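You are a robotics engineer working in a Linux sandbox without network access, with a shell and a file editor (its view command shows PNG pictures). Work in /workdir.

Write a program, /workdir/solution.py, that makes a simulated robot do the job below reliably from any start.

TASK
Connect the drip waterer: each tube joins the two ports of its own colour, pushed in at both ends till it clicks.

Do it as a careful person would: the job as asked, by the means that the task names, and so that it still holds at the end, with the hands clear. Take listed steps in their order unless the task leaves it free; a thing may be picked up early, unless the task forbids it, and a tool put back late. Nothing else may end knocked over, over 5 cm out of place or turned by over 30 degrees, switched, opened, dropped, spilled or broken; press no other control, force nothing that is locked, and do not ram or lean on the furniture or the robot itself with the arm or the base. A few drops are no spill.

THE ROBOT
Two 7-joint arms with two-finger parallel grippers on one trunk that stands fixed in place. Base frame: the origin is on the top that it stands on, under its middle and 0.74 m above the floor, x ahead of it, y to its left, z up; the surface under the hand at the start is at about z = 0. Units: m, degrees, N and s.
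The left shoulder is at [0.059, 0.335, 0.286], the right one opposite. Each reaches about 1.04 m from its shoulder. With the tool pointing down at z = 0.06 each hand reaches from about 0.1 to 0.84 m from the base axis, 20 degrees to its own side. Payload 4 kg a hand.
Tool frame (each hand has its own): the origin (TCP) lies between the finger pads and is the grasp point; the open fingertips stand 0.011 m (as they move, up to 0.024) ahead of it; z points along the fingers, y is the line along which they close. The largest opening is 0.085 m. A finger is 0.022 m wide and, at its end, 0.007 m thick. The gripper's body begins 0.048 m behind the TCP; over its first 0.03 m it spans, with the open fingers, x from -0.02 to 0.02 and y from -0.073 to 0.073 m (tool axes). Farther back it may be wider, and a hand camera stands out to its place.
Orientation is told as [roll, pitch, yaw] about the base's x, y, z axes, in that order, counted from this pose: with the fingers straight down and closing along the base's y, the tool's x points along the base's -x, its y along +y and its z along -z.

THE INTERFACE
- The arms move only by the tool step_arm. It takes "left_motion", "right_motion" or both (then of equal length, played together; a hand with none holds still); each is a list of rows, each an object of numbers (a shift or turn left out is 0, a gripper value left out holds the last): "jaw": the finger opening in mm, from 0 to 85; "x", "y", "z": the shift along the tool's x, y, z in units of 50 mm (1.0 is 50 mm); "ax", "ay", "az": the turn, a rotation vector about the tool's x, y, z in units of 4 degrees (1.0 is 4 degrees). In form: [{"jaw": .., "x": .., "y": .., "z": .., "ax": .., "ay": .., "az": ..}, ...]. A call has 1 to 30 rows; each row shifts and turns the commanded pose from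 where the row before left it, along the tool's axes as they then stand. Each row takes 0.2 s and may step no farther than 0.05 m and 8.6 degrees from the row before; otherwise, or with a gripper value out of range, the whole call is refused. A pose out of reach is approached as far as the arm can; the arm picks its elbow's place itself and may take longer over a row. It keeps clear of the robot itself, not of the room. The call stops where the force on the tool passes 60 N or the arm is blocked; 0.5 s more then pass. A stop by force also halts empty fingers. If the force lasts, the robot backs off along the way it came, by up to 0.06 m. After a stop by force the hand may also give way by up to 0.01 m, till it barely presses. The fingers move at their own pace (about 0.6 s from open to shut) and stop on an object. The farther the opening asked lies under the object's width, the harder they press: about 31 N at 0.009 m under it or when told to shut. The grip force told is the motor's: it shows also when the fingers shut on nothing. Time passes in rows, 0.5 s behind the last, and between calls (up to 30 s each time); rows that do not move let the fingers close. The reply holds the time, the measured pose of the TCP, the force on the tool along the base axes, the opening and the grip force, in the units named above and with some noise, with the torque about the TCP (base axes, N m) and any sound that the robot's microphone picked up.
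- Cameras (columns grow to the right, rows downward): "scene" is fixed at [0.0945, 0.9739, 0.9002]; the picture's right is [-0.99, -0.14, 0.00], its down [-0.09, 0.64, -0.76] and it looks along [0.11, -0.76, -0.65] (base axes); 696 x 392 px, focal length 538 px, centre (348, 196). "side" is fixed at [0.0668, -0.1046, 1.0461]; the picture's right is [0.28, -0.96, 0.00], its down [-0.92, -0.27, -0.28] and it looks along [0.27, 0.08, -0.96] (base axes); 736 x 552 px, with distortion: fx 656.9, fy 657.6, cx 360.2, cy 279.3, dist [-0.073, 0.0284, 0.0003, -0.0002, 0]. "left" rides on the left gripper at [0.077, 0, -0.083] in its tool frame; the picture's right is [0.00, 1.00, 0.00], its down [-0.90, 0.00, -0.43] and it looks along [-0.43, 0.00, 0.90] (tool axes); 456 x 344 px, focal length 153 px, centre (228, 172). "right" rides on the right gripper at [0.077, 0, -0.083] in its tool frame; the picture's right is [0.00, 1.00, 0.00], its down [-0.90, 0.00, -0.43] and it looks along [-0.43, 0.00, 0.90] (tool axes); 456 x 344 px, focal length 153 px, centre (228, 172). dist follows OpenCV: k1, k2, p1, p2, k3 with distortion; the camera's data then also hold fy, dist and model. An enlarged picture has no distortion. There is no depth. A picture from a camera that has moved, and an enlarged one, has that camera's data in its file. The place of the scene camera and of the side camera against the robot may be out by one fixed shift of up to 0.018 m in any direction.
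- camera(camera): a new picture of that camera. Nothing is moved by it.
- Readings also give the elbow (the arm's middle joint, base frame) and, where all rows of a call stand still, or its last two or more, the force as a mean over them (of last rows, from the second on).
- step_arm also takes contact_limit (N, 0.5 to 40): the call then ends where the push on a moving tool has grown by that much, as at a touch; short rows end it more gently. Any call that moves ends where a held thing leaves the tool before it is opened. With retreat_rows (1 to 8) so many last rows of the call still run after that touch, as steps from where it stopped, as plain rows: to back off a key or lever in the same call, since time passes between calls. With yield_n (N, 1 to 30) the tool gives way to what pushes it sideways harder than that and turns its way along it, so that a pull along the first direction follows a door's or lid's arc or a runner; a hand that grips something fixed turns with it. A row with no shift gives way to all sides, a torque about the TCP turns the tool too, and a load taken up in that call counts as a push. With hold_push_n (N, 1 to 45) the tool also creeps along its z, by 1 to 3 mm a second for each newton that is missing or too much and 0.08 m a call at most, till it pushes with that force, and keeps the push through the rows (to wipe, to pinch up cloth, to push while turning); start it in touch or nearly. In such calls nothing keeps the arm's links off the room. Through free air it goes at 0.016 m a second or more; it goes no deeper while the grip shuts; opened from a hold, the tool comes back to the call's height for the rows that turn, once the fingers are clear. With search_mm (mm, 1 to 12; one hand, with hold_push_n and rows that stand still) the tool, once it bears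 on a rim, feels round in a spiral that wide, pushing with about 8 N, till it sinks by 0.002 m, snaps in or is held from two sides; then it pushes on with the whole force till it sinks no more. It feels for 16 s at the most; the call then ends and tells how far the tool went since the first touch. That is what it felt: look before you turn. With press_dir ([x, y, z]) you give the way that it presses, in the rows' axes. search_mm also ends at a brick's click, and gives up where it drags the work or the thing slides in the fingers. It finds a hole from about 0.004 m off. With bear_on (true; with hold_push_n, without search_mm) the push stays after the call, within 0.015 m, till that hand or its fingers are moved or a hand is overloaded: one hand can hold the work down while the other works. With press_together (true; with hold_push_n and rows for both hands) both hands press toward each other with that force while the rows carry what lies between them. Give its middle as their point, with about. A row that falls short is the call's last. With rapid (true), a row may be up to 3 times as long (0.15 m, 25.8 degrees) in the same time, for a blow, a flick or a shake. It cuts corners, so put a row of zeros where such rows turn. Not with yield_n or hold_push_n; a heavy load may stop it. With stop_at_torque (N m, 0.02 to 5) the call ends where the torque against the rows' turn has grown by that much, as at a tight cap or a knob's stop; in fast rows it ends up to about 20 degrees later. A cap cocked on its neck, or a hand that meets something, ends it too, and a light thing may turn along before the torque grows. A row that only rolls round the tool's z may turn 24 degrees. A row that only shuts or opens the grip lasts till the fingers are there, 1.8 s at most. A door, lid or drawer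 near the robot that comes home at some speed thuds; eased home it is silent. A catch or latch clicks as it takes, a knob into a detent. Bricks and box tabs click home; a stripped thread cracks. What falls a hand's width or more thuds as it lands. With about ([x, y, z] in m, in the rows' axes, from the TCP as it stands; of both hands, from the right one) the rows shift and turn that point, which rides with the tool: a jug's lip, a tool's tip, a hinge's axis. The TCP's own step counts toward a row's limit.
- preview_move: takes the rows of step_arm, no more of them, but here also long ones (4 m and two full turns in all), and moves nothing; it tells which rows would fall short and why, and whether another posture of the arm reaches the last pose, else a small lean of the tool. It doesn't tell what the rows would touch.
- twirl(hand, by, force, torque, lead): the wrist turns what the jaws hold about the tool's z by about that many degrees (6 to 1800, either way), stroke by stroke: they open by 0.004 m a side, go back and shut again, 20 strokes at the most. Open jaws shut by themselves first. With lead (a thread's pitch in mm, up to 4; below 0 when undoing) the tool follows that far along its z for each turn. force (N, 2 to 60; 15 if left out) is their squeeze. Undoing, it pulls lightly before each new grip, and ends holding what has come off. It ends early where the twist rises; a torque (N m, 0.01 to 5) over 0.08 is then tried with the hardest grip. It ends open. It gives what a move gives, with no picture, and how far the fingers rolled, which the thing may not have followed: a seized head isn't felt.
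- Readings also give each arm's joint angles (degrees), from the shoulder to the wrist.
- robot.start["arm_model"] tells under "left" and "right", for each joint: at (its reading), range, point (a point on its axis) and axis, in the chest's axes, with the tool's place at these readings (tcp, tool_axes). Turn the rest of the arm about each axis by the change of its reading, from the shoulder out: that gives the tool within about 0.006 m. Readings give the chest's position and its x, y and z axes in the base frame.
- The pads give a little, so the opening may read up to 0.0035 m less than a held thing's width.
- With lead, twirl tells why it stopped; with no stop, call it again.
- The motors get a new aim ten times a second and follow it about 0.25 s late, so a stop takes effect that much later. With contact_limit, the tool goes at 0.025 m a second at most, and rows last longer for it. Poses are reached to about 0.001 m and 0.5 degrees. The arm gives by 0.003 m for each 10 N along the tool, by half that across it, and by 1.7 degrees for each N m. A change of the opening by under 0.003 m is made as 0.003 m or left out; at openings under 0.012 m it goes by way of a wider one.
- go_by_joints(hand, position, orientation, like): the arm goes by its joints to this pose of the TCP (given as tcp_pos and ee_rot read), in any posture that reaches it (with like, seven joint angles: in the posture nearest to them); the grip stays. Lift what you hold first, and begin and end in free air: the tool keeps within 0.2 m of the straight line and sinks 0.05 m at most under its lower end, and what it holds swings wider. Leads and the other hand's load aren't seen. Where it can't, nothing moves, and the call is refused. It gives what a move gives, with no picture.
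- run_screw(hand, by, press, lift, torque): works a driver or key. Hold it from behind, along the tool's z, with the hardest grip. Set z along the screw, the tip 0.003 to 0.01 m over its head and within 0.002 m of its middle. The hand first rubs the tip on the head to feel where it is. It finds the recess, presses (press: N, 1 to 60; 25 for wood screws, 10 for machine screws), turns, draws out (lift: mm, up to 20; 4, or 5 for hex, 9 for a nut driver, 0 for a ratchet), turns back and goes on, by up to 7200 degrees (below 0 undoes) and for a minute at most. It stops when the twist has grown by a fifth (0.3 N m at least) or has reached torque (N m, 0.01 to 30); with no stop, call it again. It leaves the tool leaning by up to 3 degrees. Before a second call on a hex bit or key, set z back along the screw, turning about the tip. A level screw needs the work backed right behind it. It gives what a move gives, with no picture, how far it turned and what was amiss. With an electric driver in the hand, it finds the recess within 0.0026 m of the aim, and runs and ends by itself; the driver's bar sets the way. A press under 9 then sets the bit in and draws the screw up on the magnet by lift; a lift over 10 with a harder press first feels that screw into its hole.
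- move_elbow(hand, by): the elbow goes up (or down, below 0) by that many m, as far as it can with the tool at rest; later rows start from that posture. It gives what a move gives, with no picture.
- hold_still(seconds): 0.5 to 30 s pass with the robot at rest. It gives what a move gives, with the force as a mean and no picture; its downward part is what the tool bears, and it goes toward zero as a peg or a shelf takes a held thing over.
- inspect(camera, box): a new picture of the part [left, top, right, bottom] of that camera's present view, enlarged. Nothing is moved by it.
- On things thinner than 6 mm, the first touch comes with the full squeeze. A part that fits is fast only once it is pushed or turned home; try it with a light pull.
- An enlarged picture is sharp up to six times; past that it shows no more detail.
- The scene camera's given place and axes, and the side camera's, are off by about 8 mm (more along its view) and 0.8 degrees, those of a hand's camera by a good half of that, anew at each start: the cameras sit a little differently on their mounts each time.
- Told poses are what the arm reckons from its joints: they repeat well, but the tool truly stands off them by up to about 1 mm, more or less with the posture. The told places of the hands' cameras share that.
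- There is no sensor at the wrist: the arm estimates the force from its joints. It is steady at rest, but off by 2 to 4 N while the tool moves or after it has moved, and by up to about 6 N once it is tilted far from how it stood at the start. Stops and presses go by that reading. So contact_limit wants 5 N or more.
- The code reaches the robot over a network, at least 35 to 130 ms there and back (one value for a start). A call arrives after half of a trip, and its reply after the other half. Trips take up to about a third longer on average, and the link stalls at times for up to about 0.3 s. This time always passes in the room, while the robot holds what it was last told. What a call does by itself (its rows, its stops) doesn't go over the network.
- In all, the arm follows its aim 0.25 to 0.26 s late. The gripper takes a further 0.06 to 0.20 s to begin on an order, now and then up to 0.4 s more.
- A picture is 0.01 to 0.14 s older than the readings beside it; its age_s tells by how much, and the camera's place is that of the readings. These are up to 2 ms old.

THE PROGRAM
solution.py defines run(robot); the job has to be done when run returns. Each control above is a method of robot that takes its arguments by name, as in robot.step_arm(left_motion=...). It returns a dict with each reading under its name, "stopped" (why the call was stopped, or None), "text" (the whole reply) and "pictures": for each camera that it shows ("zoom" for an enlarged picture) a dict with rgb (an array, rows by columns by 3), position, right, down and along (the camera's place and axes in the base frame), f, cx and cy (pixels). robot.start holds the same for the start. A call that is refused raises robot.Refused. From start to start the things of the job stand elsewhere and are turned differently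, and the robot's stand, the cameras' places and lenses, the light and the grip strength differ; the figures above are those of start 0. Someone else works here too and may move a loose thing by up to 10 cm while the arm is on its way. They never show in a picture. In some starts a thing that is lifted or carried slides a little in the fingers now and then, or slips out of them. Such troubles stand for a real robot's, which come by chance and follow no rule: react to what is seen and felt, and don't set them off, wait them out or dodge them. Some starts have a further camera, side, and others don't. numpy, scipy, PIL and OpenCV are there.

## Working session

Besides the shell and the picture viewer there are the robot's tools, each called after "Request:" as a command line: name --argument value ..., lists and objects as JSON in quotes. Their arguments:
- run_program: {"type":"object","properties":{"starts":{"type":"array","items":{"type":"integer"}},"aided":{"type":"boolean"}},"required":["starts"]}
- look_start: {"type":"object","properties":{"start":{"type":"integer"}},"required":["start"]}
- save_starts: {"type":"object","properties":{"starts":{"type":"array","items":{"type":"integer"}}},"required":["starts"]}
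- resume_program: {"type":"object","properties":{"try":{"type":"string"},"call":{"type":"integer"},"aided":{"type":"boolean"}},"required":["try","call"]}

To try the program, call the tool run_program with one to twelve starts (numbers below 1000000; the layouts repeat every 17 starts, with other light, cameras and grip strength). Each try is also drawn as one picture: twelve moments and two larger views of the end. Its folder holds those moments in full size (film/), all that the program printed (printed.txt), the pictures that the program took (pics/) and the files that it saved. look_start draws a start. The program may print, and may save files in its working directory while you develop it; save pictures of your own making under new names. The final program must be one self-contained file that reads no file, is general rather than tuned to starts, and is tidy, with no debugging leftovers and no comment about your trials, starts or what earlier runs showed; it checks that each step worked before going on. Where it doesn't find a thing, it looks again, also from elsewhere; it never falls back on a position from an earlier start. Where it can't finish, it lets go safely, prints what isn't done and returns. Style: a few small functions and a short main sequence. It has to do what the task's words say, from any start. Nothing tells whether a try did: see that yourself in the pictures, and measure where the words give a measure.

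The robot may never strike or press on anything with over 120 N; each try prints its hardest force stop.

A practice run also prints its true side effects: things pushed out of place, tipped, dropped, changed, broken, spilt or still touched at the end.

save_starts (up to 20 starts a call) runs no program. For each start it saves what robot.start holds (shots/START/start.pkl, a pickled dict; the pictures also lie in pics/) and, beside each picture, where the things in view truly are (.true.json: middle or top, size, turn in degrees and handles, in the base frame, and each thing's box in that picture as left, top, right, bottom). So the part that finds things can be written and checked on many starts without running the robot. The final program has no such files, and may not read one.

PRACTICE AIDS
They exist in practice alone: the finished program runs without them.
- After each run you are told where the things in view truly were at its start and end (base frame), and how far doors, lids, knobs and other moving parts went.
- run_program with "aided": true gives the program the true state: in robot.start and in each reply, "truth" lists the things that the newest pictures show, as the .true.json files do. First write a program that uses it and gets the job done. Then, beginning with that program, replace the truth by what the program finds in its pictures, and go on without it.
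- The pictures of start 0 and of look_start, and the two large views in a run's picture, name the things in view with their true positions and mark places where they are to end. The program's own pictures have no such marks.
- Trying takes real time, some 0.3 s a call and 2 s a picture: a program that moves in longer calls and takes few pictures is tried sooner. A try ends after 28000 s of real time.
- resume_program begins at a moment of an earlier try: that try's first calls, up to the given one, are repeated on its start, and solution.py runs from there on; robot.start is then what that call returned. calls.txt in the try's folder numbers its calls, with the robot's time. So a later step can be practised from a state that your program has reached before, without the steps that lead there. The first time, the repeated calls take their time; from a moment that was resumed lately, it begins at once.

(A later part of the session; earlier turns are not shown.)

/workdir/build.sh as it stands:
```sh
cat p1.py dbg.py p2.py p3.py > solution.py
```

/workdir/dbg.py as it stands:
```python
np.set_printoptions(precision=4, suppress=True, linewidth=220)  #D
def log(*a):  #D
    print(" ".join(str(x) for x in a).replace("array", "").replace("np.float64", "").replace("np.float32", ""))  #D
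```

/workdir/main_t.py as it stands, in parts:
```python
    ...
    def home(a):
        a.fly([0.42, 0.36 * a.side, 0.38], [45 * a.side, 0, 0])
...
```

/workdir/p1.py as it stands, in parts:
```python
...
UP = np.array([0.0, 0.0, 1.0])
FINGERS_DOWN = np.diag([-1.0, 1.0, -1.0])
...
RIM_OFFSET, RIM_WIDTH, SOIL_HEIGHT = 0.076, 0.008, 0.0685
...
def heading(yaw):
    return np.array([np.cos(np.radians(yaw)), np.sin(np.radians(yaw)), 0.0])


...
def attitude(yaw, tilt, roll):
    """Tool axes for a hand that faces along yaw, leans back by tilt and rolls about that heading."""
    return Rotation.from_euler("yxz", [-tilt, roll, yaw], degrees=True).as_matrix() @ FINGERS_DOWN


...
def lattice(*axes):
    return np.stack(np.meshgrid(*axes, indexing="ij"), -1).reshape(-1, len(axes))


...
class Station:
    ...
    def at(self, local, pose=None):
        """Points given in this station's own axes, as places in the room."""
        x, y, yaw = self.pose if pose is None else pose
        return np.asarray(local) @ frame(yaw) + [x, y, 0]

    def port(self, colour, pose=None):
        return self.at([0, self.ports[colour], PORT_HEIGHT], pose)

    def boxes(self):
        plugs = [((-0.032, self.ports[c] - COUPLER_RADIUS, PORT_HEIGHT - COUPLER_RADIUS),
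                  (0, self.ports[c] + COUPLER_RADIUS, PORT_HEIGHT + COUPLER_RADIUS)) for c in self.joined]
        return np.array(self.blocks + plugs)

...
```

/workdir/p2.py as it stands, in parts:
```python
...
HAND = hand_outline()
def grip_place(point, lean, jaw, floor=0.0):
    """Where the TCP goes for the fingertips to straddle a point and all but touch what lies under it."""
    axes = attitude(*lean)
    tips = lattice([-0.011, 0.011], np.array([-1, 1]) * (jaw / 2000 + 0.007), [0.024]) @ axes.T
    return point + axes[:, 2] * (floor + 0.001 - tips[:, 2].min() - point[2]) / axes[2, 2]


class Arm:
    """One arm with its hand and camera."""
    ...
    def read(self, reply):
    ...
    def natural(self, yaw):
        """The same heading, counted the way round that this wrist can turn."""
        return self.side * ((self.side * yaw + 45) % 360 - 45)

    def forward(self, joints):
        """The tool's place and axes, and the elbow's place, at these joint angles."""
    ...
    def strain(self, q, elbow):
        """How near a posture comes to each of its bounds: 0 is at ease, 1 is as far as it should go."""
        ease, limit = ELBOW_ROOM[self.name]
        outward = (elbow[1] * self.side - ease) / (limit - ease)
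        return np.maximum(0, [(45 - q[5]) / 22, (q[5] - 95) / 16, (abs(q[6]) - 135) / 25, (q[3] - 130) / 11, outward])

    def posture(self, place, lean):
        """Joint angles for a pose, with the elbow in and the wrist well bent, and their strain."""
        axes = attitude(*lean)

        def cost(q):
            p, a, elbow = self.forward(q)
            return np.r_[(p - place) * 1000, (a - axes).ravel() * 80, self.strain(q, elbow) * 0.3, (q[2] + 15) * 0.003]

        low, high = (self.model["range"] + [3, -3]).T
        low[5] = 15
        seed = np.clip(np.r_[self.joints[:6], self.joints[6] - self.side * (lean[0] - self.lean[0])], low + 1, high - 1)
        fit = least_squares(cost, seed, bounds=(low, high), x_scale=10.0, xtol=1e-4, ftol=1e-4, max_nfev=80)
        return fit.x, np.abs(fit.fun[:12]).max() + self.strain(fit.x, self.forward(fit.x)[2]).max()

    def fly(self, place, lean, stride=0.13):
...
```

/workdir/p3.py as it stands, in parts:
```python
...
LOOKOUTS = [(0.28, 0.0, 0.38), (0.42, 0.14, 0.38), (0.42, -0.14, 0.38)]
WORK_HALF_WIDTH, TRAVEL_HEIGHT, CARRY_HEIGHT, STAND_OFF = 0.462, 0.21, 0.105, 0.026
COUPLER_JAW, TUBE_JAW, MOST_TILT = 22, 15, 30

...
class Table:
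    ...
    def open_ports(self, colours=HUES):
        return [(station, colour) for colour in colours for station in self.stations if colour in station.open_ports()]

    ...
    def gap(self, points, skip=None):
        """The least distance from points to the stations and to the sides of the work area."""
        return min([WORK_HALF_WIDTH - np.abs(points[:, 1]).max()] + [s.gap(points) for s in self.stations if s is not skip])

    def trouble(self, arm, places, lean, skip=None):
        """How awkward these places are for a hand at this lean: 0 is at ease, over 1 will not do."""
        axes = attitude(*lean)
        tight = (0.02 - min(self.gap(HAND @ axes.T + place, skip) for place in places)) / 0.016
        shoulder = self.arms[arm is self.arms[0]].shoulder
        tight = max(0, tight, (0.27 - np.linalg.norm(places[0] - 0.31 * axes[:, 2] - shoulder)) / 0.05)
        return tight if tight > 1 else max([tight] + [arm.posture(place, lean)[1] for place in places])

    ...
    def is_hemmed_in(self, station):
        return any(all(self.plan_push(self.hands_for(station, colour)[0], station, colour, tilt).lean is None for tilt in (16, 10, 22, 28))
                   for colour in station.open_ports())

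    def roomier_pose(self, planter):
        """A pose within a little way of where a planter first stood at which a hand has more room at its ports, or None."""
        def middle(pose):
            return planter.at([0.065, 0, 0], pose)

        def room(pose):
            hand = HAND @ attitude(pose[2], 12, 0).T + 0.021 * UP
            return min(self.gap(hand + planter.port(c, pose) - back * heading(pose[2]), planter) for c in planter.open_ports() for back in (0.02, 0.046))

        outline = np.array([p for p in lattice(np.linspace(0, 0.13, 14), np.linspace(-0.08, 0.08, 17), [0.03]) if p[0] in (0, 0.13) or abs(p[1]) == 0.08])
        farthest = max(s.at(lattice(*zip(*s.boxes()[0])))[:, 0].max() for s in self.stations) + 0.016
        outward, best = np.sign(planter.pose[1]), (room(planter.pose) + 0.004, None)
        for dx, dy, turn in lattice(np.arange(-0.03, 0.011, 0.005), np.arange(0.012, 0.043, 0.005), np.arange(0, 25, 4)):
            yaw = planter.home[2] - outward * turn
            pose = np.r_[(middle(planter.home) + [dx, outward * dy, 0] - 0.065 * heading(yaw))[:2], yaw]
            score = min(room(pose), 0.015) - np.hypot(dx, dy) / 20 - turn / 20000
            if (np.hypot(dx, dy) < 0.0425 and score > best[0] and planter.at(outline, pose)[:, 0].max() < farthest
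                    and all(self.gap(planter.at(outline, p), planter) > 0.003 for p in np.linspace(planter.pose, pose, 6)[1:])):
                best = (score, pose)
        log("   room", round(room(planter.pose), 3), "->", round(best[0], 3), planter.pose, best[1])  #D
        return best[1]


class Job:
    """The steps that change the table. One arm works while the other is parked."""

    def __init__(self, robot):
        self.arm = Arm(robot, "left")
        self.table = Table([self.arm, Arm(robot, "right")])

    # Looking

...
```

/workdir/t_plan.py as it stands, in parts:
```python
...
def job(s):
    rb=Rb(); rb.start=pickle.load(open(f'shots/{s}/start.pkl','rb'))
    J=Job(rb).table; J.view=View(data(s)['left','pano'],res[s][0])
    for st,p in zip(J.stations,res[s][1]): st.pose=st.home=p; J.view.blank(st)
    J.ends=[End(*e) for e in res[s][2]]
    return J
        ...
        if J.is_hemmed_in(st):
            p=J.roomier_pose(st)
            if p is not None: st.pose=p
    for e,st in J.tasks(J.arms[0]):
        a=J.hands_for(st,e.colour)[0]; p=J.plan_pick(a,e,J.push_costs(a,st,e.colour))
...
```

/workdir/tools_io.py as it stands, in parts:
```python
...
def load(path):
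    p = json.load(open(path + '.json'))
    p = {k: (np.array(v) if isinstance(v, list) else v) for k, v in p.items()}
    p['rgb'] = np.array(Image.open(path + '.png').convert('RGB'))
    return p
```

```bash
cd /workdir && ls runs/011_start7 | head; cut -c1-220 runs/011_start7/printed.txt | grep -v '^ *$' | head -70
```

```text
calls.txt
film
film.png
pics
printed.txt
solution.py
   mount [-0.0006 -0.0011  0.0086 -0.0069 -0.011  -0.0058  0.4799 -0.0538  0.0866] 25 0.00020321489138196958
   canister at [0.4557 0.1495 2.6   ] was None
   left planter at [ 0.4982  0.3149 11.6032] was None
   right planter at [  0.5675  -0.1809 -32.3946] was None
   room -0.023 -> 0.002 [  0.5675  -0.1809 -32.3946] [ 0.5581 -0.2483 -8.3946]
nudge right planter [  0.5675  -0.1809 -32.3946] [ 0.5581 -0.2483 -8.3946] ((-32.39460118660564), 0, 0)
   mount [-0.0001 -0.0066  0.0071 -0.0115 -0.0022 -0.0072  0.4802 -0.0544  0.1873] 25 0.0005957693232917678
     > stopped in row 6 (right hand): the force on the tool changed by as much as was asked; the commanded pose now lies on the row's line, as far along as the tool got None [ 0.5475 -0.2569  0.0942] [-1.1  2.9  3.1] 104
   grip 0.0089 [-0.4  1.5  0.7] [-3.6  3.   2.9]
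   slid [1.0597 8.7073 0.9   ] [-4.  11.1  0.6] 0.0089
   right planter at [ 0.5621 -0.2394 -7.9919] was [  0.5675  -0.1809 -32.3946]
connect white [0.3058 0.0075] to pump right [-94.  22.   0.]
   close [0.6207 0.2247] 3.0 0.96
   grip 0.0149 [-0.3 -0.3 -0.2] [-0.3  1.6  0.6]
   hold [-0.7 -1.7  0.8  0.1  0.7] 0.81
   hold [ 0.2  0.5 -1.   0.2 -0.2] 0.76
   socket [0.  0.  0.5] 0.93 1.0
   pushed [-0.5 -0.   1.5] [-1.4  1.4  1. ] snap ): it sank and bears again, or is held fro [ 19.  48. -43. 108.  79.  41.  66.]
   pulled 0.1 2.4
connect white [0.3115 0.2243] to canister left [99. 28.  0.]
   close [0.8317 0.049 ] -1.4 0.92
   grip 0.0149 [0.5 0.4 0. ] [-1.4 -1.7 -0.5]
   hold [-0.2 -1.3 -0.8 -0.3  0.5] 0.74
   hold [-0.4  0.5  0.8 -0.1 -0. ] 0.63
   socket [ 0.   -0.75 -0.25] 0.93 1.0
   pushed [ 0.5 -0.4  0.8] [-0.3 -1.3 -0.1] snap : it sank and bears again, or is held from [ 38.  39. -15. 122.  74.  42.  66.]
   pulled 0.0 4.4
connect yellow [ 0.3872 -0.0589] to pump left [91. 16.  0.]
   close [ 0.225  -0.7894] -0.9 0.97
   grip 0.0149 [-0.1 -0.5  0.4] [-0.6 -1.   0.4]
   hold [-0.4 -0.2 -0.9 -0.5  0.1] 0.84
   hold [-0.1 -0.2  0.9 -0.3  0.1] 0.83
   socket [-0.    0.25 -0.75] 0.98 1.0
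   pushed [ 1.8 -0.4  0.6] [-1.3  0.  -0.9] snap : it sank and bears again, or is held from [ 45.  53. -19.  77.  36.  51. 101.]
   pulled 0.1 2.6
connect yellow [ 0.3873 -0.3634] to right planter right [-68.  10. -15.]
   close [-1.8002 -0.0984] 2.1 0.98
   grip 0.0151 [0.  0.3 0.3] [-0.6  1.5  0.7]
   hold [-0.4 -0.5  0.7 12.3  0.5] 0.83
   hold [-0.3  0.2 -0.5 11.9 -0.4] 0.81
   socket [-0.  -0.5 -1. ] 0.89 1.0
   pushed [2.2 0.2 0.5] [-0.8  1.8  2.1] snap ): it sank and bears again, or is held fro [ -6.  43. -28. 102.  28.  33. 135.]
   pulled 0.2 4.6
connect blue [ 0.3092 -0.0935] to pump right [-104.   22.    0.]
   close [-0.0352  0.2415] 0.3 0.96
   grip 0.0149 [ 0.  -0.4  0. ] [-0.3  1.  -0.7]
   hold [-0.4 -0.3  0.7 -1.1  0.6] 0.8
   hold [-0.   0.5 -1.   0.1 -0.3] 0.79
   socket [ 0.    0.   -0.25] 0.91 1.0
   pushed [ 1.7 -0.2  0.8] [-1.9  2.2 -0.3] snap ): it sank and bears again, or is held fro [ 25.  44. -33. 108.  68.  40.  75.]
   pulled 0.1 2.4
connect blue [0.4212 0.3795] to left planter left [76. 22.  0.]
   close [ 0.5317 -0.1206] 0.6 0.93
   grip 0.0149 [0.3 0.5 0. ] [-1.4 -1.1 -0.1]
   hold [ 0.  -0.2 -0.6 -2.2  0.2] 0.84
   hold [-0.3  0.   0.3 -1.4  0.1] 0.82
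   socket [-0.   -1.75 -0.25] 0.88 1.0
   pushed [1.2 0.1 1.1] [0.  0.8 0.6] snap : it sank and bears again, or is held from [-42.  53. -63. 131. 105.  34.  68.]
   pulled 0.1 5.3
connect green [0.4183 0.1031] to pump left [ 93.  28. -15.]
Setback: the left arm found no way: it found no way there; nothing moved
connect green [0.4185 0.1032] to pump left [ 92.  28. -15.]
Setback: the left arm found no way: it found no way there; nothing moved
connect green [0.4187 0.1033] to pump left [ 90.  28. -15.]
Setback: the left arm found no way: it found no way there; nothing moved
connect green [0.4187 0.1033] to pump left [ 91.  28. -15.]
Setback: the left arm found no way: it found no way there; nothing moved
connect green [0.4187 0.1032] to pump left [ 91.  28. -15.]
Setback: the left arm found no way: it found no way there; nothing moved
connect green [0.4187 0.1033] to pump left [ 91.  28. -15.]
```

```bash
cd /workdir && cut -c1-260 runs/011_start16/printed.txt | grep -v '^ *$' | head -70; tail -5 runs/011_start7/calls.txt | cut -c1-400
```

```text
   mount [-0.0016 -0.0017 -0.0115  0.0098 -0.0099 -0.0024  0.4795 -0.0553  0.0388] 25 0.0006853878181717291
   canister at [ 0.4396  0.1478 -4.3143] was None
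   left planter at [ 0.5786  0.2926 22.2762] was None
   right planter at [ 0.5901 -0.1745  7.1297] was None
   room -0.026 -> 0.013 [ 0.5786  0.2926 22.2762] [0.5738 0.3267 2.2762]
nudge left planter [ 0.5786  0.2926 22.2762] [0.5738 0.3267 2.2762] None
Setback: the left planter is out of reach
   room -0.026 -> 0.013 [ 0.5786  0.2926 22.2762] [0.5738 0.3267 2.2762]
nudge left planter [ 0.5786  0.2926 22.2762] [0.5738 0.3267 2.2762] None
Setback: the left planter is out of reach
   room -0.026 -> 0.013 [ 0.5786  0.2926 22.2762] [0.5738 0.3267 2.2762]
nudge left planter [ 0.5786  0.2926 22.2762] [0.5738 0.3267 2.2762] None
Setback: the left planter is out of reach
   room -0.025 -> 0.012 [ 0.5901 -0.1745  7.1297] [ 0.5917 -0.238  27.1297]
nudge right planter [ 0.5901 -0.1745  7.1297] [ 0.5917 -0.238  27.1297] ((7.129723096149944), 12, -6)
   mount [ 0.0007 -0.0074 -0.0002 -0.0065  0.0064 -0.0002  0.4789 -0.0547  0.1093] 25 0.0005194043304051728
   grip 0.0094 [ 0.  -0.3 -0.3] [-4.7  3.   2. ]
     > stopped in row 14 (right hand): the held thing left the tool; the commanded pose is now the measured one None [ 0.6348 -0.2812  0.0981] [-2.7 -0.2  1. ] 123.7
   slid [-6.9071 13.1798  0.7925] [-1.9  0.6  0. ] 0.0
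     fly right [ 0.6304 -0.2806  0.21   27.1297 12.     -6.    ] strain 2.68 [-24.  42. -53.  83.  42.  61. 172.]
     > stopped (right hand): the arm was blocked (upper arm on something outside); the commanded pose is now the measured one None [ 0.6304 -0.2777  0.1811] [-2.3 -0.3 -0.3] 129.7
Traceback (most recent call last):
  File "solution.py", line 1035, in run
    job.let_go()
    ~~~~~~~~~~^^
  File "solution.py", line 957, in let_go
    arm.fly(arm.place * [1, 1, 0] + TRAVEL_HEIGHT * UP, arm.lean)
    ~~~~~~~^^^^^^^^^^^^^^^^^^^^^^^^^^^^^^^^^^^^^^^^^^^^^^^^^^^^^^
  File "solution.py", line 549, in fly
    raise Setback(f"the {self.name} arm was stopped: {reply['stopped']}")
<run_path>.Setback: the right arm was stopped: stopped (right hand): the arm was blocked (upper arm on something outside); the commanded pose is now the measured one
461 579.1 s inspect
462 579.3 s inspect
463 584.3 s go_by_joints
464 586.6 s go_by_joints
465 589.4 s go_by_joints
```

```bash
cd /workdir && cat t_map.py; python t_map.py 2 7 16 >/dev/null 2>&1; ls tmp | head -30
```

```text
from t_plan import *
def draw(J,title):
    S=900; im=np.full((420,900,3),255,np.uint8)
    def P(p): return (int(450-p[1]*S),int((0.75-p[0])*S))
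    for st in J.stations:
        for lo,hi in st.boxes():
            c=st.at([[lo[0],lo[1],0],[hi[0],lo[1],0],[hi[0],hi[1],0],[lo[0],hi[1],0]]); cv2.polylines(im,[np.array([P(p) for p in c])],True,(0,0,0),1)
        for col in st.ports:
            C={'white':(150,150,150),'yellow':(220,200,0),'blue':(0,0,255),'green':(0,160,0),'red':(255,0,0)}[col]
            cv2.line(im,P(st.port(col)),P(st.port(col)-0.055*heading(st.pose[2])),C,5)
    cv2.putText(im,title,(5,20),0,0.7,(0,0,0),2); return im[:340]
if __name__=='__main__':
    L=[draw(job(s),str(s)) for s in (2,6,7,14,15,16,13,3)]
    cv2.imwrite('tmp/a.png',cv2.resize(np.vstack([np.hstack(L[i:i+2]) for i in range(0,8,2)]),None,fx=0.75,fy=0.75,interpolation=cv2.INTER_AREA)[...,::-1])
a.png
b.png
c.png
d1.pkl
d2.pkl
d3.pkl
d4.pkl
d7.pkl
d8.pkl
mount0.pkl
p0.txt
p1.txt
pano1.png
pano2.png
pano3.png
pano4.png
pano7.png
pano8.png
scene_a.png
scene_b.png
scene_c.png
side_a.png
side_b.png
side_c.png
sur.pkl
```

View /workdir/tmp/a.png

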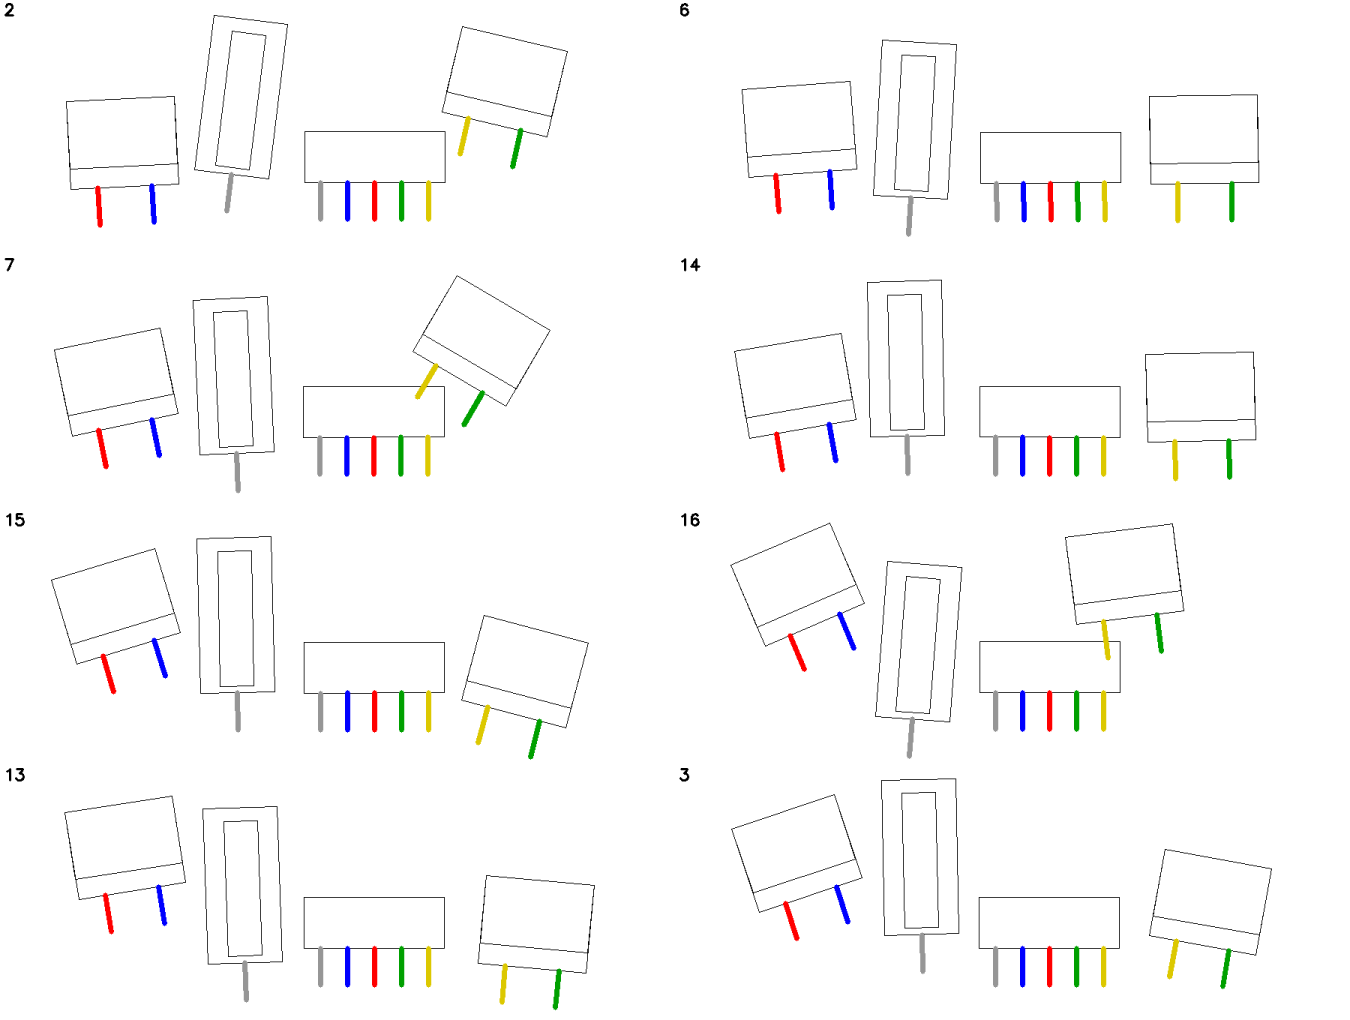

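View /workdir/runs/011_start16/film.png

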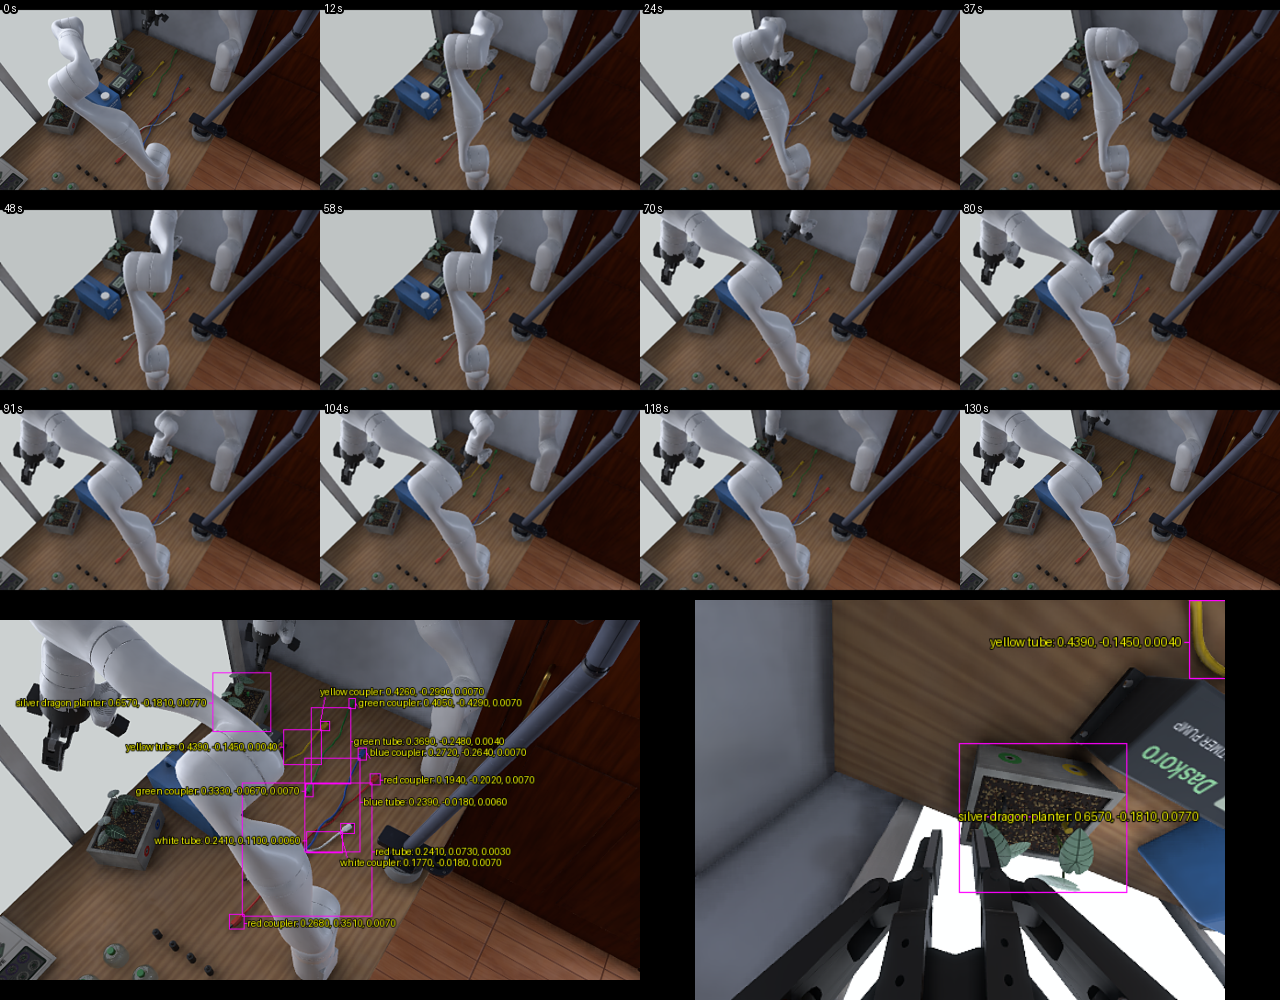

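```bash
cd /workdir && python - <<'E'
import json,glob
for s in range(17):
    out={}
    for f in glob.glob(f'shots/{s}/pics/*.true.json'):
        d=json.load(open(f))
        for t in (d if isinstance(d,list) else d.get('things',d)):
            n=t['name']
            if 'planter' in n or 'canister' in n or 'tank' in n or 'can' in n.split(): out[n]=t
    print(s,[(n[:14],[round(v,3) for v in (t.get('middle') or t.get('top'))[:2]],t.get('turn')) for n,t in out.items()])
E
ls runs
```

```text
002_start0
003_start0
004_start5
005_start0
006_start0
007_start1
007_start2
007_start3
007_start4
007_start7
007_start8
008_start0
008_start10
008_start11
008_start12
008_start13
008_start14
008_start15
008_start16
008_start5
008_start6
008_start9
009_start0
009_start1
009_start10
010_start1
010_start16
010_start7
011_start16
011_start7
011_start8Traceback (most recent call last):
  File "<stdin>", line 9, in <module>
TypeError: 'NoneType' object is not subscriptable
```

```bash
cd /workdir && python - <<'E'
import json,glob
for s in range(17):
    out={}
    for f in glob.glob(f'shots/{s}/pics/*.true.json'):
        d=json.load(open(f))
        for t in (d if isinstance(d,list) else d.get('things',d)):
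            n=t['name']
            if 'planter' in n or 'canister' in n: out[n]=t
    if s==0: print(list(out.values())[0])
    print(s,[(n[:8],[ [round(x,3) for x in v[:2]] if isinstance(v,list) else v for k,v in t.items() if k not in('name','box','size','handles')]) for n,t in out.items()])
E
```

```text
{'name': 'black velvet planter', 'centre': [0.537, 0.32, 0.077], 'size': [0.16, 0.13, 0.153], 'yaw': -78.0, 'tilt': 0, 'foot_top_z': [0.0, 0.153], 'box': [244, 151, 326, 234]}
0 [('black ve', [[0.537, 0.32], -78.0, 0, [0.0, 0.153]])]
1 [('silver d', [[0.499, -0.298], -107.0, 0, [0.0, 0.153]])]
2 [('silver d', [[0.629, -0.247], -103.0, 0, [0.0, 0.153]])]
3 [('silver d', [[0.547, -0.295], -101.0, 0, [0.0, 0.153]])]
4 [('water ca', [[0.554, 0.139], -95.0, 0, [0.0, 0.166]])]
5 [('water ca', [[0.61, 0.143], -91.0, 0, [0.0, 0.166]])]
6 [('silver d', [[0.543, -0.284], -90.0, 0, [0.0, 0.153]])]
7 [('water ca', [[0.57, 0.151], -88.0, 0, [0.0, 0.166]])]
8 [('water ca', [[0.601, 0.134], -94.0, 0, [0.0, 0.166]])]
9 [('water ca', [[0.602, 0.147], -85.0, 0, [0.0, 0.166]])]
10 [('water ca', [[0.596, 0.13], -103.0, 0, [0.0, 0.166]])]
11 [('silver d', [[0.582, -0.281], -97.0, 0, [0.0, 0.153]])]
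12 [('water ca', [[0.578, 0.129], -103.0, 0, [0.0, 0.166]])]
13 [('water ca', [[0.572, 0.139], -89.0, 0, [0.0, 0.166]])]
14 [('silver d', [[0.54, -0.278], -89.0, 0, [0.0, 0.153]])]
15 [('silver d', [[0.512, -0.278], -105.0, 0, [0.0, 0.153]])]
16 [('water ca', [[0.555, 0.14], -94.0, 0, [0.0, 0.166]])]
```

```bash
cd /workdir && ls shots/16/pics shots/16; python - <<'E'
import json,glob
for s in (2,7,16):
    for f in sorted(glob.glob(f'shots/{s}/pics/*.true.json')):
        d=json.load(open(f))
        L=d if isinstance(d,list) else d.get('things',d)
        print(s,f[-18:],[(t['name'],t['centre'][:2],t['yaw']) for t in L if 'tube' not in t['name'] and 'coupler' not in t['name']])
E
```

```text
shots/16:
pics
start.pkl

shots/16/pics:
000_left.json
000_left.png
000_left.true.json
000_right.json
000_right.png
000_right.true.json
000_scene.json
000_scene.png
000_scene.true.json
000_side.json
000_side.png
000_side.true.json
2 000_left.true.json [('silver dragon planter', [0.629, -0.247], -103.0)]
2 00_right.true.json [('silver dragon planter', [0.629, -0.247], -103.0)]
2 00_scene.true.json [('silver dragon planter', [0.629, -0.247], -103.0)]
2 000_side.true.json [('silver dragon planter', [0.629, -0.247], -103.0)]
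7 000_left.true.json [('water canister', [0.57, 0.151], -88.0)]
7 00_right.true.json [('water canister', [0.57, 0.151], -88.0)]
7 00_scene.true.json [('water canister', [0.57, 0.151], -88.0)]
7 000_side.true.json [('water canister', [0.57, 0.151], -88.0)]
16 000_left.true.json [('water canister', [0.555, 0.14], -94.0)]
16 00_right.true.json [('water canister', [0.555, 0.14], -94.0)]
16 00_scene.true.json [('water canister', [0.555, 0.14], -94.0)]
16 000_side.true.json [('water canister', [0.555, 0.14], -94.0)]
```

```bash
cd /workdir && python - <<'E'
import cv2,numpy as np,pickle
L=[]
for s in (2,7,16):
    d=pickle.load(open(f'shots/{s}/start.pkl','rb'))
    L.append(cv2.resize(d['pictures']['side']['rgb'],None,fx=.8,fy=.8,interpolation=cv2.INTER_AREA)[:330])
cv2.imwrite('tmp/a.png',np.vstack([np.hstack(L[:2]),np.hstack([L[2],L[2]*0])])[...,::-1])
E
```

```text
(no output)
```

View /workdir/tmp/a.png

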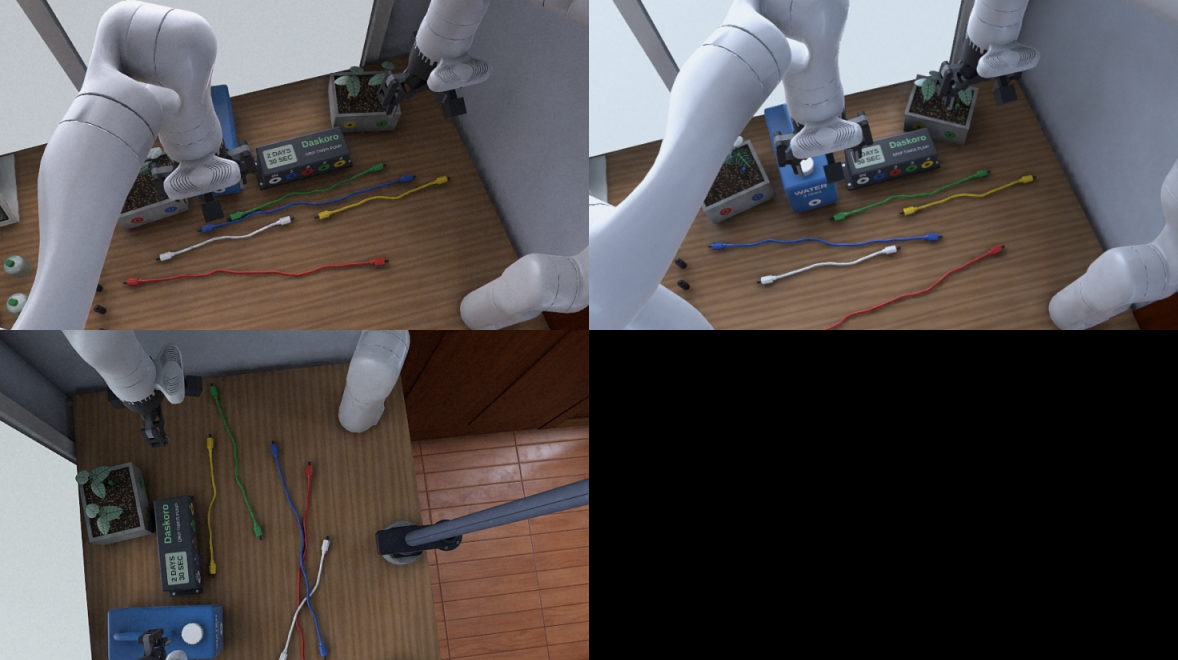

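```bash
cd /workdir && grep -n "go_by\|refus" runs/011_start7/calls.txt | tail -22 | cut -c1-200; cat > t_hop.py <<'E'
from t_plan import *
J=job(7); a=J.arms[0]
a.place=np.array([0.28,0,0.38]); a.lean=np.array([0,12,0.]); a.joints=a.posture(a.place,a.lean)[0]; print(a.joints.round())
lean=(92,28,-15); place=grip_place(np.array([0.4187,0.1033,0.0075]),lean,22)
def fly(place,lean,stride=.13):
    start, goal = np.r_[a.place, a.lean], np.r_[place, lean]
    count = int(max(np.linalg.norm((goal - start)[:3]) / stride, np.abs(goal - start)[3:].max() / 50)) + 1
    for aim in np.linspace(start, goal, count + 1)[1:]:
        q,s=a.posture(aim[:3],aim[3:]); a.joints=q; a.place=aim[:3]; a.lean=aim[3:]
        p,ax,el=a.forward(q); print(aim.round(3),q.round(),round(s,2),el.round(2),(p-0.31*ax[:,2]).round(2))
fly(place*[1,1,0]+.21*UP,lean,.2); fly(place+.065*UP,lean); fly(place,lean)
E
python t_hop.py
```

```text
325:325 472.5 s go_by_joints
326:326 475.0 s go_by_joints
327:327 477.7 s go_by_joints
335:335 483.5 s go_by_joints
343:343 489.4 s go_by_joints
351:351 495.3 s go_by_joints
359:359 501.4 s go_by_joints
367:367 507.1 s go_by_joints
375:375 513.1 s go_by_joints
383:383 519.3 s go_by_joints
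391:391 525.7 s go_by_joints
399:399 532.0 s go_by_joints
407:407 538.1 s go_by_joints
415:415 544.6 s go_by_joints
423:423 550.9 s go_by_joints
431:431 557.4 s go_by_joints
439:439 564.0 s go_by_joints
447:447 570.5 s go_by_joints
455:455 577.1 s go_by_joints
463:463 584.3 s go_by_joints
464:464 586.6 s go_by_joints
465:465 589.4 s go_by_joints
[ 52.   8. -15.  86.  13.  82. 112.]
[ 0.346  0.045  0.295 46.    20.    -7.5  ] [ 49.  13. -15.  98.  26.  71.  60.] 0.0 [0.13 0.26 0.7 ] [ 0.25 -0.    0.58]
[  0.413   0.09    0.21   92.     28.    -15.   ] [ 44.  32. -15.  91.  34.  79.  13.] 0.0 [0.23 0.18 0.64] [ 0.35 -0.06  0.47]
[  0.413   0.09    0.096  92.     28.    -15.   ] [ 44.  43. -15.  98.  40.  66.   2.] 0.0 [0.27 0.14 0.6 ] [ 0.35 -0.06  0.36]
[  0.413   0.09    0.031  92.     28.    -15.   ] [ 44.  50. -15.  99.  45.  60.  -4.] 0.0 [0.3  0.11 0.56] [ 0.35 -0.06  0.3 ]
```

```bash
cd /workdir && sed -n 320,336p runs/011_start7/calls.txt | cut -c1-100; cat p1.py dbg.py p2.py > solution.py; cat >> solution.py <<'E'

def run(robot):
    a = Arm(robot, "left"); r = Arm(robot, "right")
    print(a.place, a.joints, r.place, r.joints, a.opening)
    a.lean = np.array([0, 12, 0.])
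    for place, lean in [((0.346,0.045,0.295),(46,20,-7.5)), ((0.346,0.045,0.295),(46,20,0)), ((0.346,0.045,0.295),(0,20,0)), ((0.346,0.045,0.38),(46,20,-7.5)),((0.3,0.1,0.3),(46,20,-7.5)),((0.413,0.09,0.21),(92,28,-15))]:
        q, s = a.posture(np.array(place), lean)
        p, axes, _ = a.forward(q)
        ang = Rotation.from_matrix(axes @ FINGERS_DOWN).as_euler("xyz", degrees=True)
        for like in (q.tolist(), None):
            try:
                rep = robot.go_by_joints(hand="left", position=p.tolist(), orientation=ang.tolist(), **({"like": like} if like else {}))
                a.read(rep); a.lean = np.array(lean, float)
                print("ok", place, lean, q.round(), a.joints.round(), like is None)
                a.fly([0.28, 0, 0.38], [0, 12, 0], 0.2)
                break
            except robot.Refused as e:
                print("refused", place, lean, q.round(), round(s, 2), e)
E
```

```text
320 465.6 s step_arm
321 466.4 s step_arm
322 468.1 s step_arm
323 469.1 s step_arm
324 470.3 s step_arm
325 472.5 s go_by_joints
326 475.0 s go_by_joints
327 477.7 s go_by_joints
328 478.9 s hold_still
329 479.1 s inspect
330 479.2 s inspect
331 479.4 s inspect
332 479.5 s inspect
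333 479.7 s inspect
334 479.9 s inspect
335 483.5 s go_by_joints
336 484.8 s hold_still
```

Request:
resume_program --try "011_start7" --call 334

```text
start 7: the program crashed; ended at 506 s after 13 calls; force stops 0; side effects: none; picture: runs/012_start7/film.png
truly, at the start (base frame, m): red tube middle [0.19, 0.05, 0.003]; red coupler middle [0.143, 0.326, 0.007], turned 8.0 degrees; red coupler middle [0.238, -0.225, 0.007], turned 8.0 degrees; blue tube middle [0.366, 0.148, 0.003]; blue coupler middle [0.424, 0.39, 0.007], turned -15.0 degrees; blue coupler middle [0.308, -0.095, 0.007], turned -16.0 degrees; green tube middle [0.425, -0.081, 0.004]; green coupler middle [0.418, 0.103, 0.007], turned 1.0 degrees; green coupler middle [0.432, -0.266, 0.007], turned 1.0 degrees; yellow tube middle [0.387, -0.214, 0.004]; yellow coupler middle [0.386, -0.059, 0.007], turned -1.0 degrees; yellow coupler middle [0.388, -0.368, 0.007], turned -1.0 degrees; white tube middle [0.309, 0.151, 0.004]; white coupler middle [0.313, 0.295, 0.007], turned -3.0 degrees; white coupler middle [0.305, 0.007, 0.007], turned -3.0 degrees; water canister middle [0.57, 0.151, 0.083], turned -88.0 degrees
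truly, at the end (base frame, m): red tube middle [0.19, 0.05, 0.003]; red coupler middle [0.143, 0.326, 0.007], turned 8.0 degrees; red coupler middle [0.238, -0.225, 0.007], turned 8.0 degrees; blue tube middle [0.371, 0.12, 0.017]; blue coupler middle [0.496, 0.272, 0.036], turned 97.0 degrees; blue coupler middle [0.469, -0.015, 0.036], turned 172.0 degrees; green tube middle [0.425, -0.081, 0.004]; green coupler middle [0.418, 0.103, 0.007], turned 0.0 degrees; green coupler middle [0.432, -0.266, 0.007], turned -2.0 degrees; yellow tube middle [0.441, -0.19, 0.024]; yellow coupler middle [0.469, -0.135, 0.036], turned -34.0 degrees; yellow coupler middle [0.555, -0.199, 0.036], turned 86.0 degrees; white tube middle [0.385, 0.075, 0.028]; white coupler middle [0.445, 0.147, 0.036], turned -83.0 degrees; white coupler middle [0.469, 0.025, 0.036], turned 96.0 degrees; water canister middle [0.57, 0.151, 0.083], turned -88.0 degrees
[ 0.2798 -0.0001  0.3802] [-60.6 -21.2 -97.4  85.3 -13.6  82.2 141.7] [ 0.5601 -0.3601  0.4802] [-12.8  12.5 -24.7  67.   21.4  82.3 140.5] 0.0216
refused (0.346, 0.045, 0.295) (46, 20, -7.5) [-68. -48. -77.  97. -34.  76. 124.] 0.01 it found no way there; nothing moved
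ok (0.346, 0.045, 0.295) (46, 20, -7.5) [-68. -48. -77.  97. -34.  76. 124.] [-68. -36. -91.  97. -21.  69. 110.] True
ok (0.346, 0.045, 0.295) (46, 20, 0) [-75. -49. -81.  91. -32.  85. 125.] [-74. -47. -84.  91. -30.  83. 123.] False
ok (0.346, 0.045, 0.295) (0, 20, 0) [ -66.  -18. -103.  104.   -6.   56.  142.] [ -65.  -18. -103.  104.   -6.   56.  142.] False
ok (0.346, 0.045, 0.38) (46, 20, -7.5) [-69. -43. -73.  85. -29.  88. 123.] [-69. -41. -76.  85. -27.  87. 120.] False
ok (0.3, 0.1, 0.3) (46, 20, -7.5) [-57. -46. -66. 108. -31.  75. 128.] [-56. -43. -69. 108. -28.  73. 124.] False
ok (0.413, 0.09, 0.21) (92, 28, -15) [-88. -66. -84.  90. -37.  82.  84.] [-88. -64. -86.  90. -36.  81.  82.] False
Traceback (most recent call last):
  File "solution.py", line 544, in fly
    reply = self.robot.go_by_joints(hand=self.name, position=reached.tolist(), orientation=angles.tolist(), like=joints.tolist())
Refused: it found no way there; nothing moved

During handling of the above exception, another exception occurred:

Traceback (most recent call last):
  File "solution.py", line 622, in run
    a.fly([0.28, 0, 0.38], [0, 12, 0], 0.2)
    ~~~~~^^^^^^^^^^^^^^^^^^^^^^^^^^^^^^^^^^
  File "solution.py", line 546, in fly
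    raise Setback(f"the {self.name} arm found no way: {refusal}")
<run_path>.Setback: the left arm found no way: it found no way there; nothing moved
```

```bash
cd /workdir && python - <<'E'
s=open('p2.py').read()
old=s[s.index("        low, high = (self.model[\"range\"] + [3, -3]).T"):s.index("        fit = least_squares(cost, seed")]
new='''        low, high = (self.model["range"] + [3, -3]).T
        low[2], high[2], low[5] = -70, 20, 15
        wrist = place - 0.31 * axes[:, 2] - self.shoulder
        bearing = np.degrees(np.arctan2(wrist[1], wrist[0]))
        seed = np.clip([-self.side * bearing - 13, 30, -15, 100, 20, 60, 177 - self.side * (lean[0] - bearing)], low + 1, high - 1)
'''
open('p2.py','w').write(s.replace(old,new))
E
sh build.sh; cat > t_cont.py <<'E'
from t_plan import *
J=job(7); rng=np.random.default_rng(0)
for a in J.arms:
    res=[]; t0=time.time(); n=0
    while len(res)<150:
        p0=np.r_[rng.uniform(.15,.45),a.side*rng.uniform(-.15,.4),.105,a.side*rng.uniform(60,120),rng.choice([10,16,22,28]),rng.choice([0,0,8,-8,15,-15])]
        p1=np.r_[rng.uniform(.42,.52),a.side*rng.uniform(-.12,.36),.105,a.side*rng.uniform(-5,25),p0[4],rng.choice([0,0,8,-8,16,-16])]
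        if max(a.posture(p[:3]-.07*UP,p[3:])[1] for p in (p0,p1))>1: continue
        count=int(max(np.linalg.norm((p1-p0)[:3])/.1,np.abs(p1-p0)[3:].max()/50))+1
        P=np.linspace(p0,p1,count+1); Q=[a.posture(p[:3],p[3:]) for p in P]; n+=len(P)+2
        dev=0;dz=0
        for k in range(count):
            for t in (.25,.5,.75):
                m=a.forward(Q[k][0]*(1-t)+Q[k+1][0]*t)[0]-(P[k,:3]*(1-t)+P[k+1,:3]*t); dev=max(dev,np.linalg.norm(m)); dz=min(dz,m[2])
        res.append((dev,dz,max(q[1] for q in Q),max(np.abs(Q[k+1][0]-Q[k][0])[:6].max() for k in range(count))))
    r=np.array(res); print(a.name,np.percentile(r[:,0],[50,90,99,100]).round(3),r[:,1].min().round(3),np.percentile(r[:,2],[90,99,100]).round(2),np.percentile(r[:,3],[50,90,100]).round(),(time.time()-t0)/n)
E
python t_cont.py
```

```text
left [0.005 0.014 0.021 0.025] -0.023 [0.65 1.01 1.08] [21. 38. 52.] 0.026426013155933067
right [0.004 0.015 0.031 0.032] -0.023 [0.63 1.12 1.23] [18. 36. 53.] 0.024705464379829272
```

```bash
cd /workdir && python - <<'E'
s=open('p2.py').read()
s=s.replace('''            return np.r_[(p - place) * 1000, (a - axes).ravel() * 80, self.strain(q, elbow) * 0.3, (q[2] + 15) * 0.003]
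''','''            strain = self.strain(q, elbow)
            return np.r_[(p - place) * 1000, (a - axes).ravel() * 80, strain * 0.3, max(strain[-1] - 1, 0) * 100, (q[2] + 15) * 0.003]
''')
open('p2.py','w').write(s)

s=open('p3.py').read()
s=s.replace('''        return min([WORK_HALF_WIDTH - np.abs(points[:, 1]).max()] + [s.gap(points) for s in self.stations if s is not skip])
''','''        left = np.maximum(WORK_HALF_WIDTH - points[:, 1], points[:, 2] - CLUTTER_HEIGHT).min()
        return min([left, WORK_HALF_WIDTH + points[:, 1].min()] + [s.gap(points) for s in self.stations if s is not skip])
''')
s=s.replace('''WORK_HALF_WIDTH, TRAVEL_HEIGHT, CARRY_HEIGHT, STAND_OFF = 0.462, 0.21, 0.105, 0.026
''','''# The work area has a wall on its right, and low things stand about on its left.
WORK_HALF_WIDTH, CLUTTER_HEIGHT = 0.462, 0.09
TRAVEL_HEIGHT, CARRY_HEIGHT, STAND_OFF = 0.21, 0.105, 0.026
''')
old=s[s.index("    def roomier_pose"):s.index("class Job:")]
new='''    def roomier_poses(self, planter):
        """Poses within a little way of a planter's home at which a hand has more room at its ports, the roomiest first."""
        def room(pose):
            hands = [(HAND - [0, 0, 0.022]) @ attitude(pose[2], 12, roll).T for roll in (0, -12 * outward)]
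            return min(max(self.gap(hand + planter.port(colour, pose) - back * heading(pose[2]), planter) for hand in hands)
                       for colour in planter.open_ports() for back in (0.02, 0.046))

        def is_clear(pose):
            return (planter.at(outline, pose)[:, 0].max() < farthest
                    and all(self.gap(planter.at(outline, p), planter) > 0.003 for p in np.linspace(planter.pose, pose, 6)[1:]))

        outline = np.array([p for p in lattice(np.linspace(0, 0.13, 14), np.linspace(-0.08, 0.08, 17), [0.03]) if p[0] in (0, 0.13) or abs(p[1]) == 0.08])
        farthest = max(s.at(lattice(*zip(*s.boxes()[0])))[:, 0].max() for s in self.stations) + 0.016
        outward, middle, found = np.sign(planter.pose[1]), planter.at([0.065, 0, 0], planter.home), []
        for yaw in planter.home[2] - outward * np.arange(0, 25, 4):
            poses = [np.r_[(middle + way * heading(outward * bearing) - 0.065 * heading(yaw))[:2], yaw]
                     for way in (0.02, 0.03, 0.042) for bearing in range(70, 141, 10)]
            found += sorted(filter(is_clear, poses), key=room)[-1:]
        log("   room", round(room(planter.pose), 3), "->", [(round(p[2]), round(room(p), 3)) for p in found])  #D
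        return sorted((pose for pose in found if room(pose) > room(planter.pose) + 0.004), key=room, reverse=True)

    def plan_nudge(self, planter):
        """How a hand can slide a planter by its outer rim to where its ports can be served: (arm, [(place, lean) from and to]), or None."""
        arm, now = self.arms[int(planter.pose[1] < 0)], planter.pose
        rim, best = [0.025, arm.side * RIM_OFFSET, SOIL_HEIGHT], None
        for pose in self.roomier_poses(planter):
            planter.pose = pose
            served = not self.is_hemmed_in(planter)
            planter.pose = now
            for tilt, turn in ((0, 0), (0, 180), (5, 0), (-5, 180)) if served or not best else ():
                leans = [(arm.natural(p[2] + turn), tilt, 0) for p in (now, pose)]
                way = [(grip_place(planter.at(rim, p), lean, RIM_JAW, SOIL_HEIGHT), lean) for p, lean in zip((now, pose), leans)]
                if all(self.trouble(arm, [place], lean, planter) <= 1 for place, lean in way):
                    best = (arm, way)
                    log("   nudge to", pose, served, leans)  #D
                    self.goal = pose  #D
                    if served:
                        return best
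                    break
        return best


'''
s=s.replace(old,new)
s=s.replace("COUPLER_JAW, TUBE_JAW, MOST_TILT = 22, 15, 30","COUPLER_JAW, TUBE_JAW, RIM_JAW, MOST_TILT = 22, 15, 24, 30")
open('p3.py','w').write(s)
s=open('t_plan.py').read()
s=s.replace('''            p=J.roomier_pose(st)
            if p is not None: st.pose=p
''','''            if J.plan_nudge(st): st.pose=J.goal
''')
open('t_plan.py','w').write(s)
E
sh build.sh; python t_plan.py 2 7 16 | cut -c1-420
```

```text
   room -0.001 -> [(-13, (0.033)), (-9, (0.04)), (-5, (0.049)), (-1, (0.057)), (3, (0.061)), (7, (0.06)), (11, (0.058))]
   nudge to [ 0.5499 -0.2903  2.7921] True [((-193.20786513797069), 0, 0), ((-177.20786513797069), 0, 0)]
2 wL 28/0/16 0.6 | wR 16/0/0 0.1 | yL 16/0/0 0.0 | yR 22/0/-16 0.6 | bL 16/-8/8 0.9 | bR 16/0/0 0.2 | gL crowd NOWAY | gR 16/15/-24 1.4 | rL 16/8/8 1.2 | rR 28/0/0 0.3 11.3
   room -0.027 -> [(-30, (-0.006)), (-26, (-0.008)), (-22, (-0.008)), (-18, (-0.002)), (-14, (0.005)), (-10, (0.012)), (-6, (0.018))]
   nudge to [ 0.558  -0.2479 -6.269 ] True [((-210.26898854697635), 0, 0), ((-186.26898854697635), 0, 0)]
   rest at [0.24 0.26] 101 0.23
7 wL 28/0/16 0.6 | wR 28/0/8 0.6 | yL 16/0/0 0.0 | yR 28/0/8 1.2 | bL 22/0/-16 1.7 | bR 16/0/0 0.1 | gL 28/-15/0 1.6 | gR 16/0/-16 0.4 | rL reach [r [-254.   10.    0.] d=0.11] | rR 28/0/0 0.6 14.3
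   room -0.017 -> [(23, (0.015)), (19, (0.026)), (15, (0.029)), (11, (0.031)), (7, (0.032)), (3, (0.031)), (-1, (0.026))]
   nudge to [0.5786 0.33   7.2118] True [((23.21182317358165), 0, 0), ((7.211823173581642), 0, 0)]
   room -0.029 -> [(7, (-0.001)), (11, (0.006)), (15, (0.012)), (19, (0.017)), (23, (0.01)), (27, (0.028))]
   nudge to [ 0.5897 -0.2372 27.2123] True [((-172.78773613313706), 0, 0), ((-152.78773613313706), 0, 0)]
   rest at [0.4 0. ] 86 0.08
16 wL 28/0/24 1.0 | wR 28/0/16 0.6 | yL reach [l [246. -10.   0.] d=0.16] | yR 16/0/-8 1.1 | bL 28/0/-8 1.1 | bR 28/-8/0 0.7 | gL 16/0/0 0.0 | gR 28/0/-24 1.3 | rL 16/15/16 1.6 | rR 28/0/0 0.4 12.6
```

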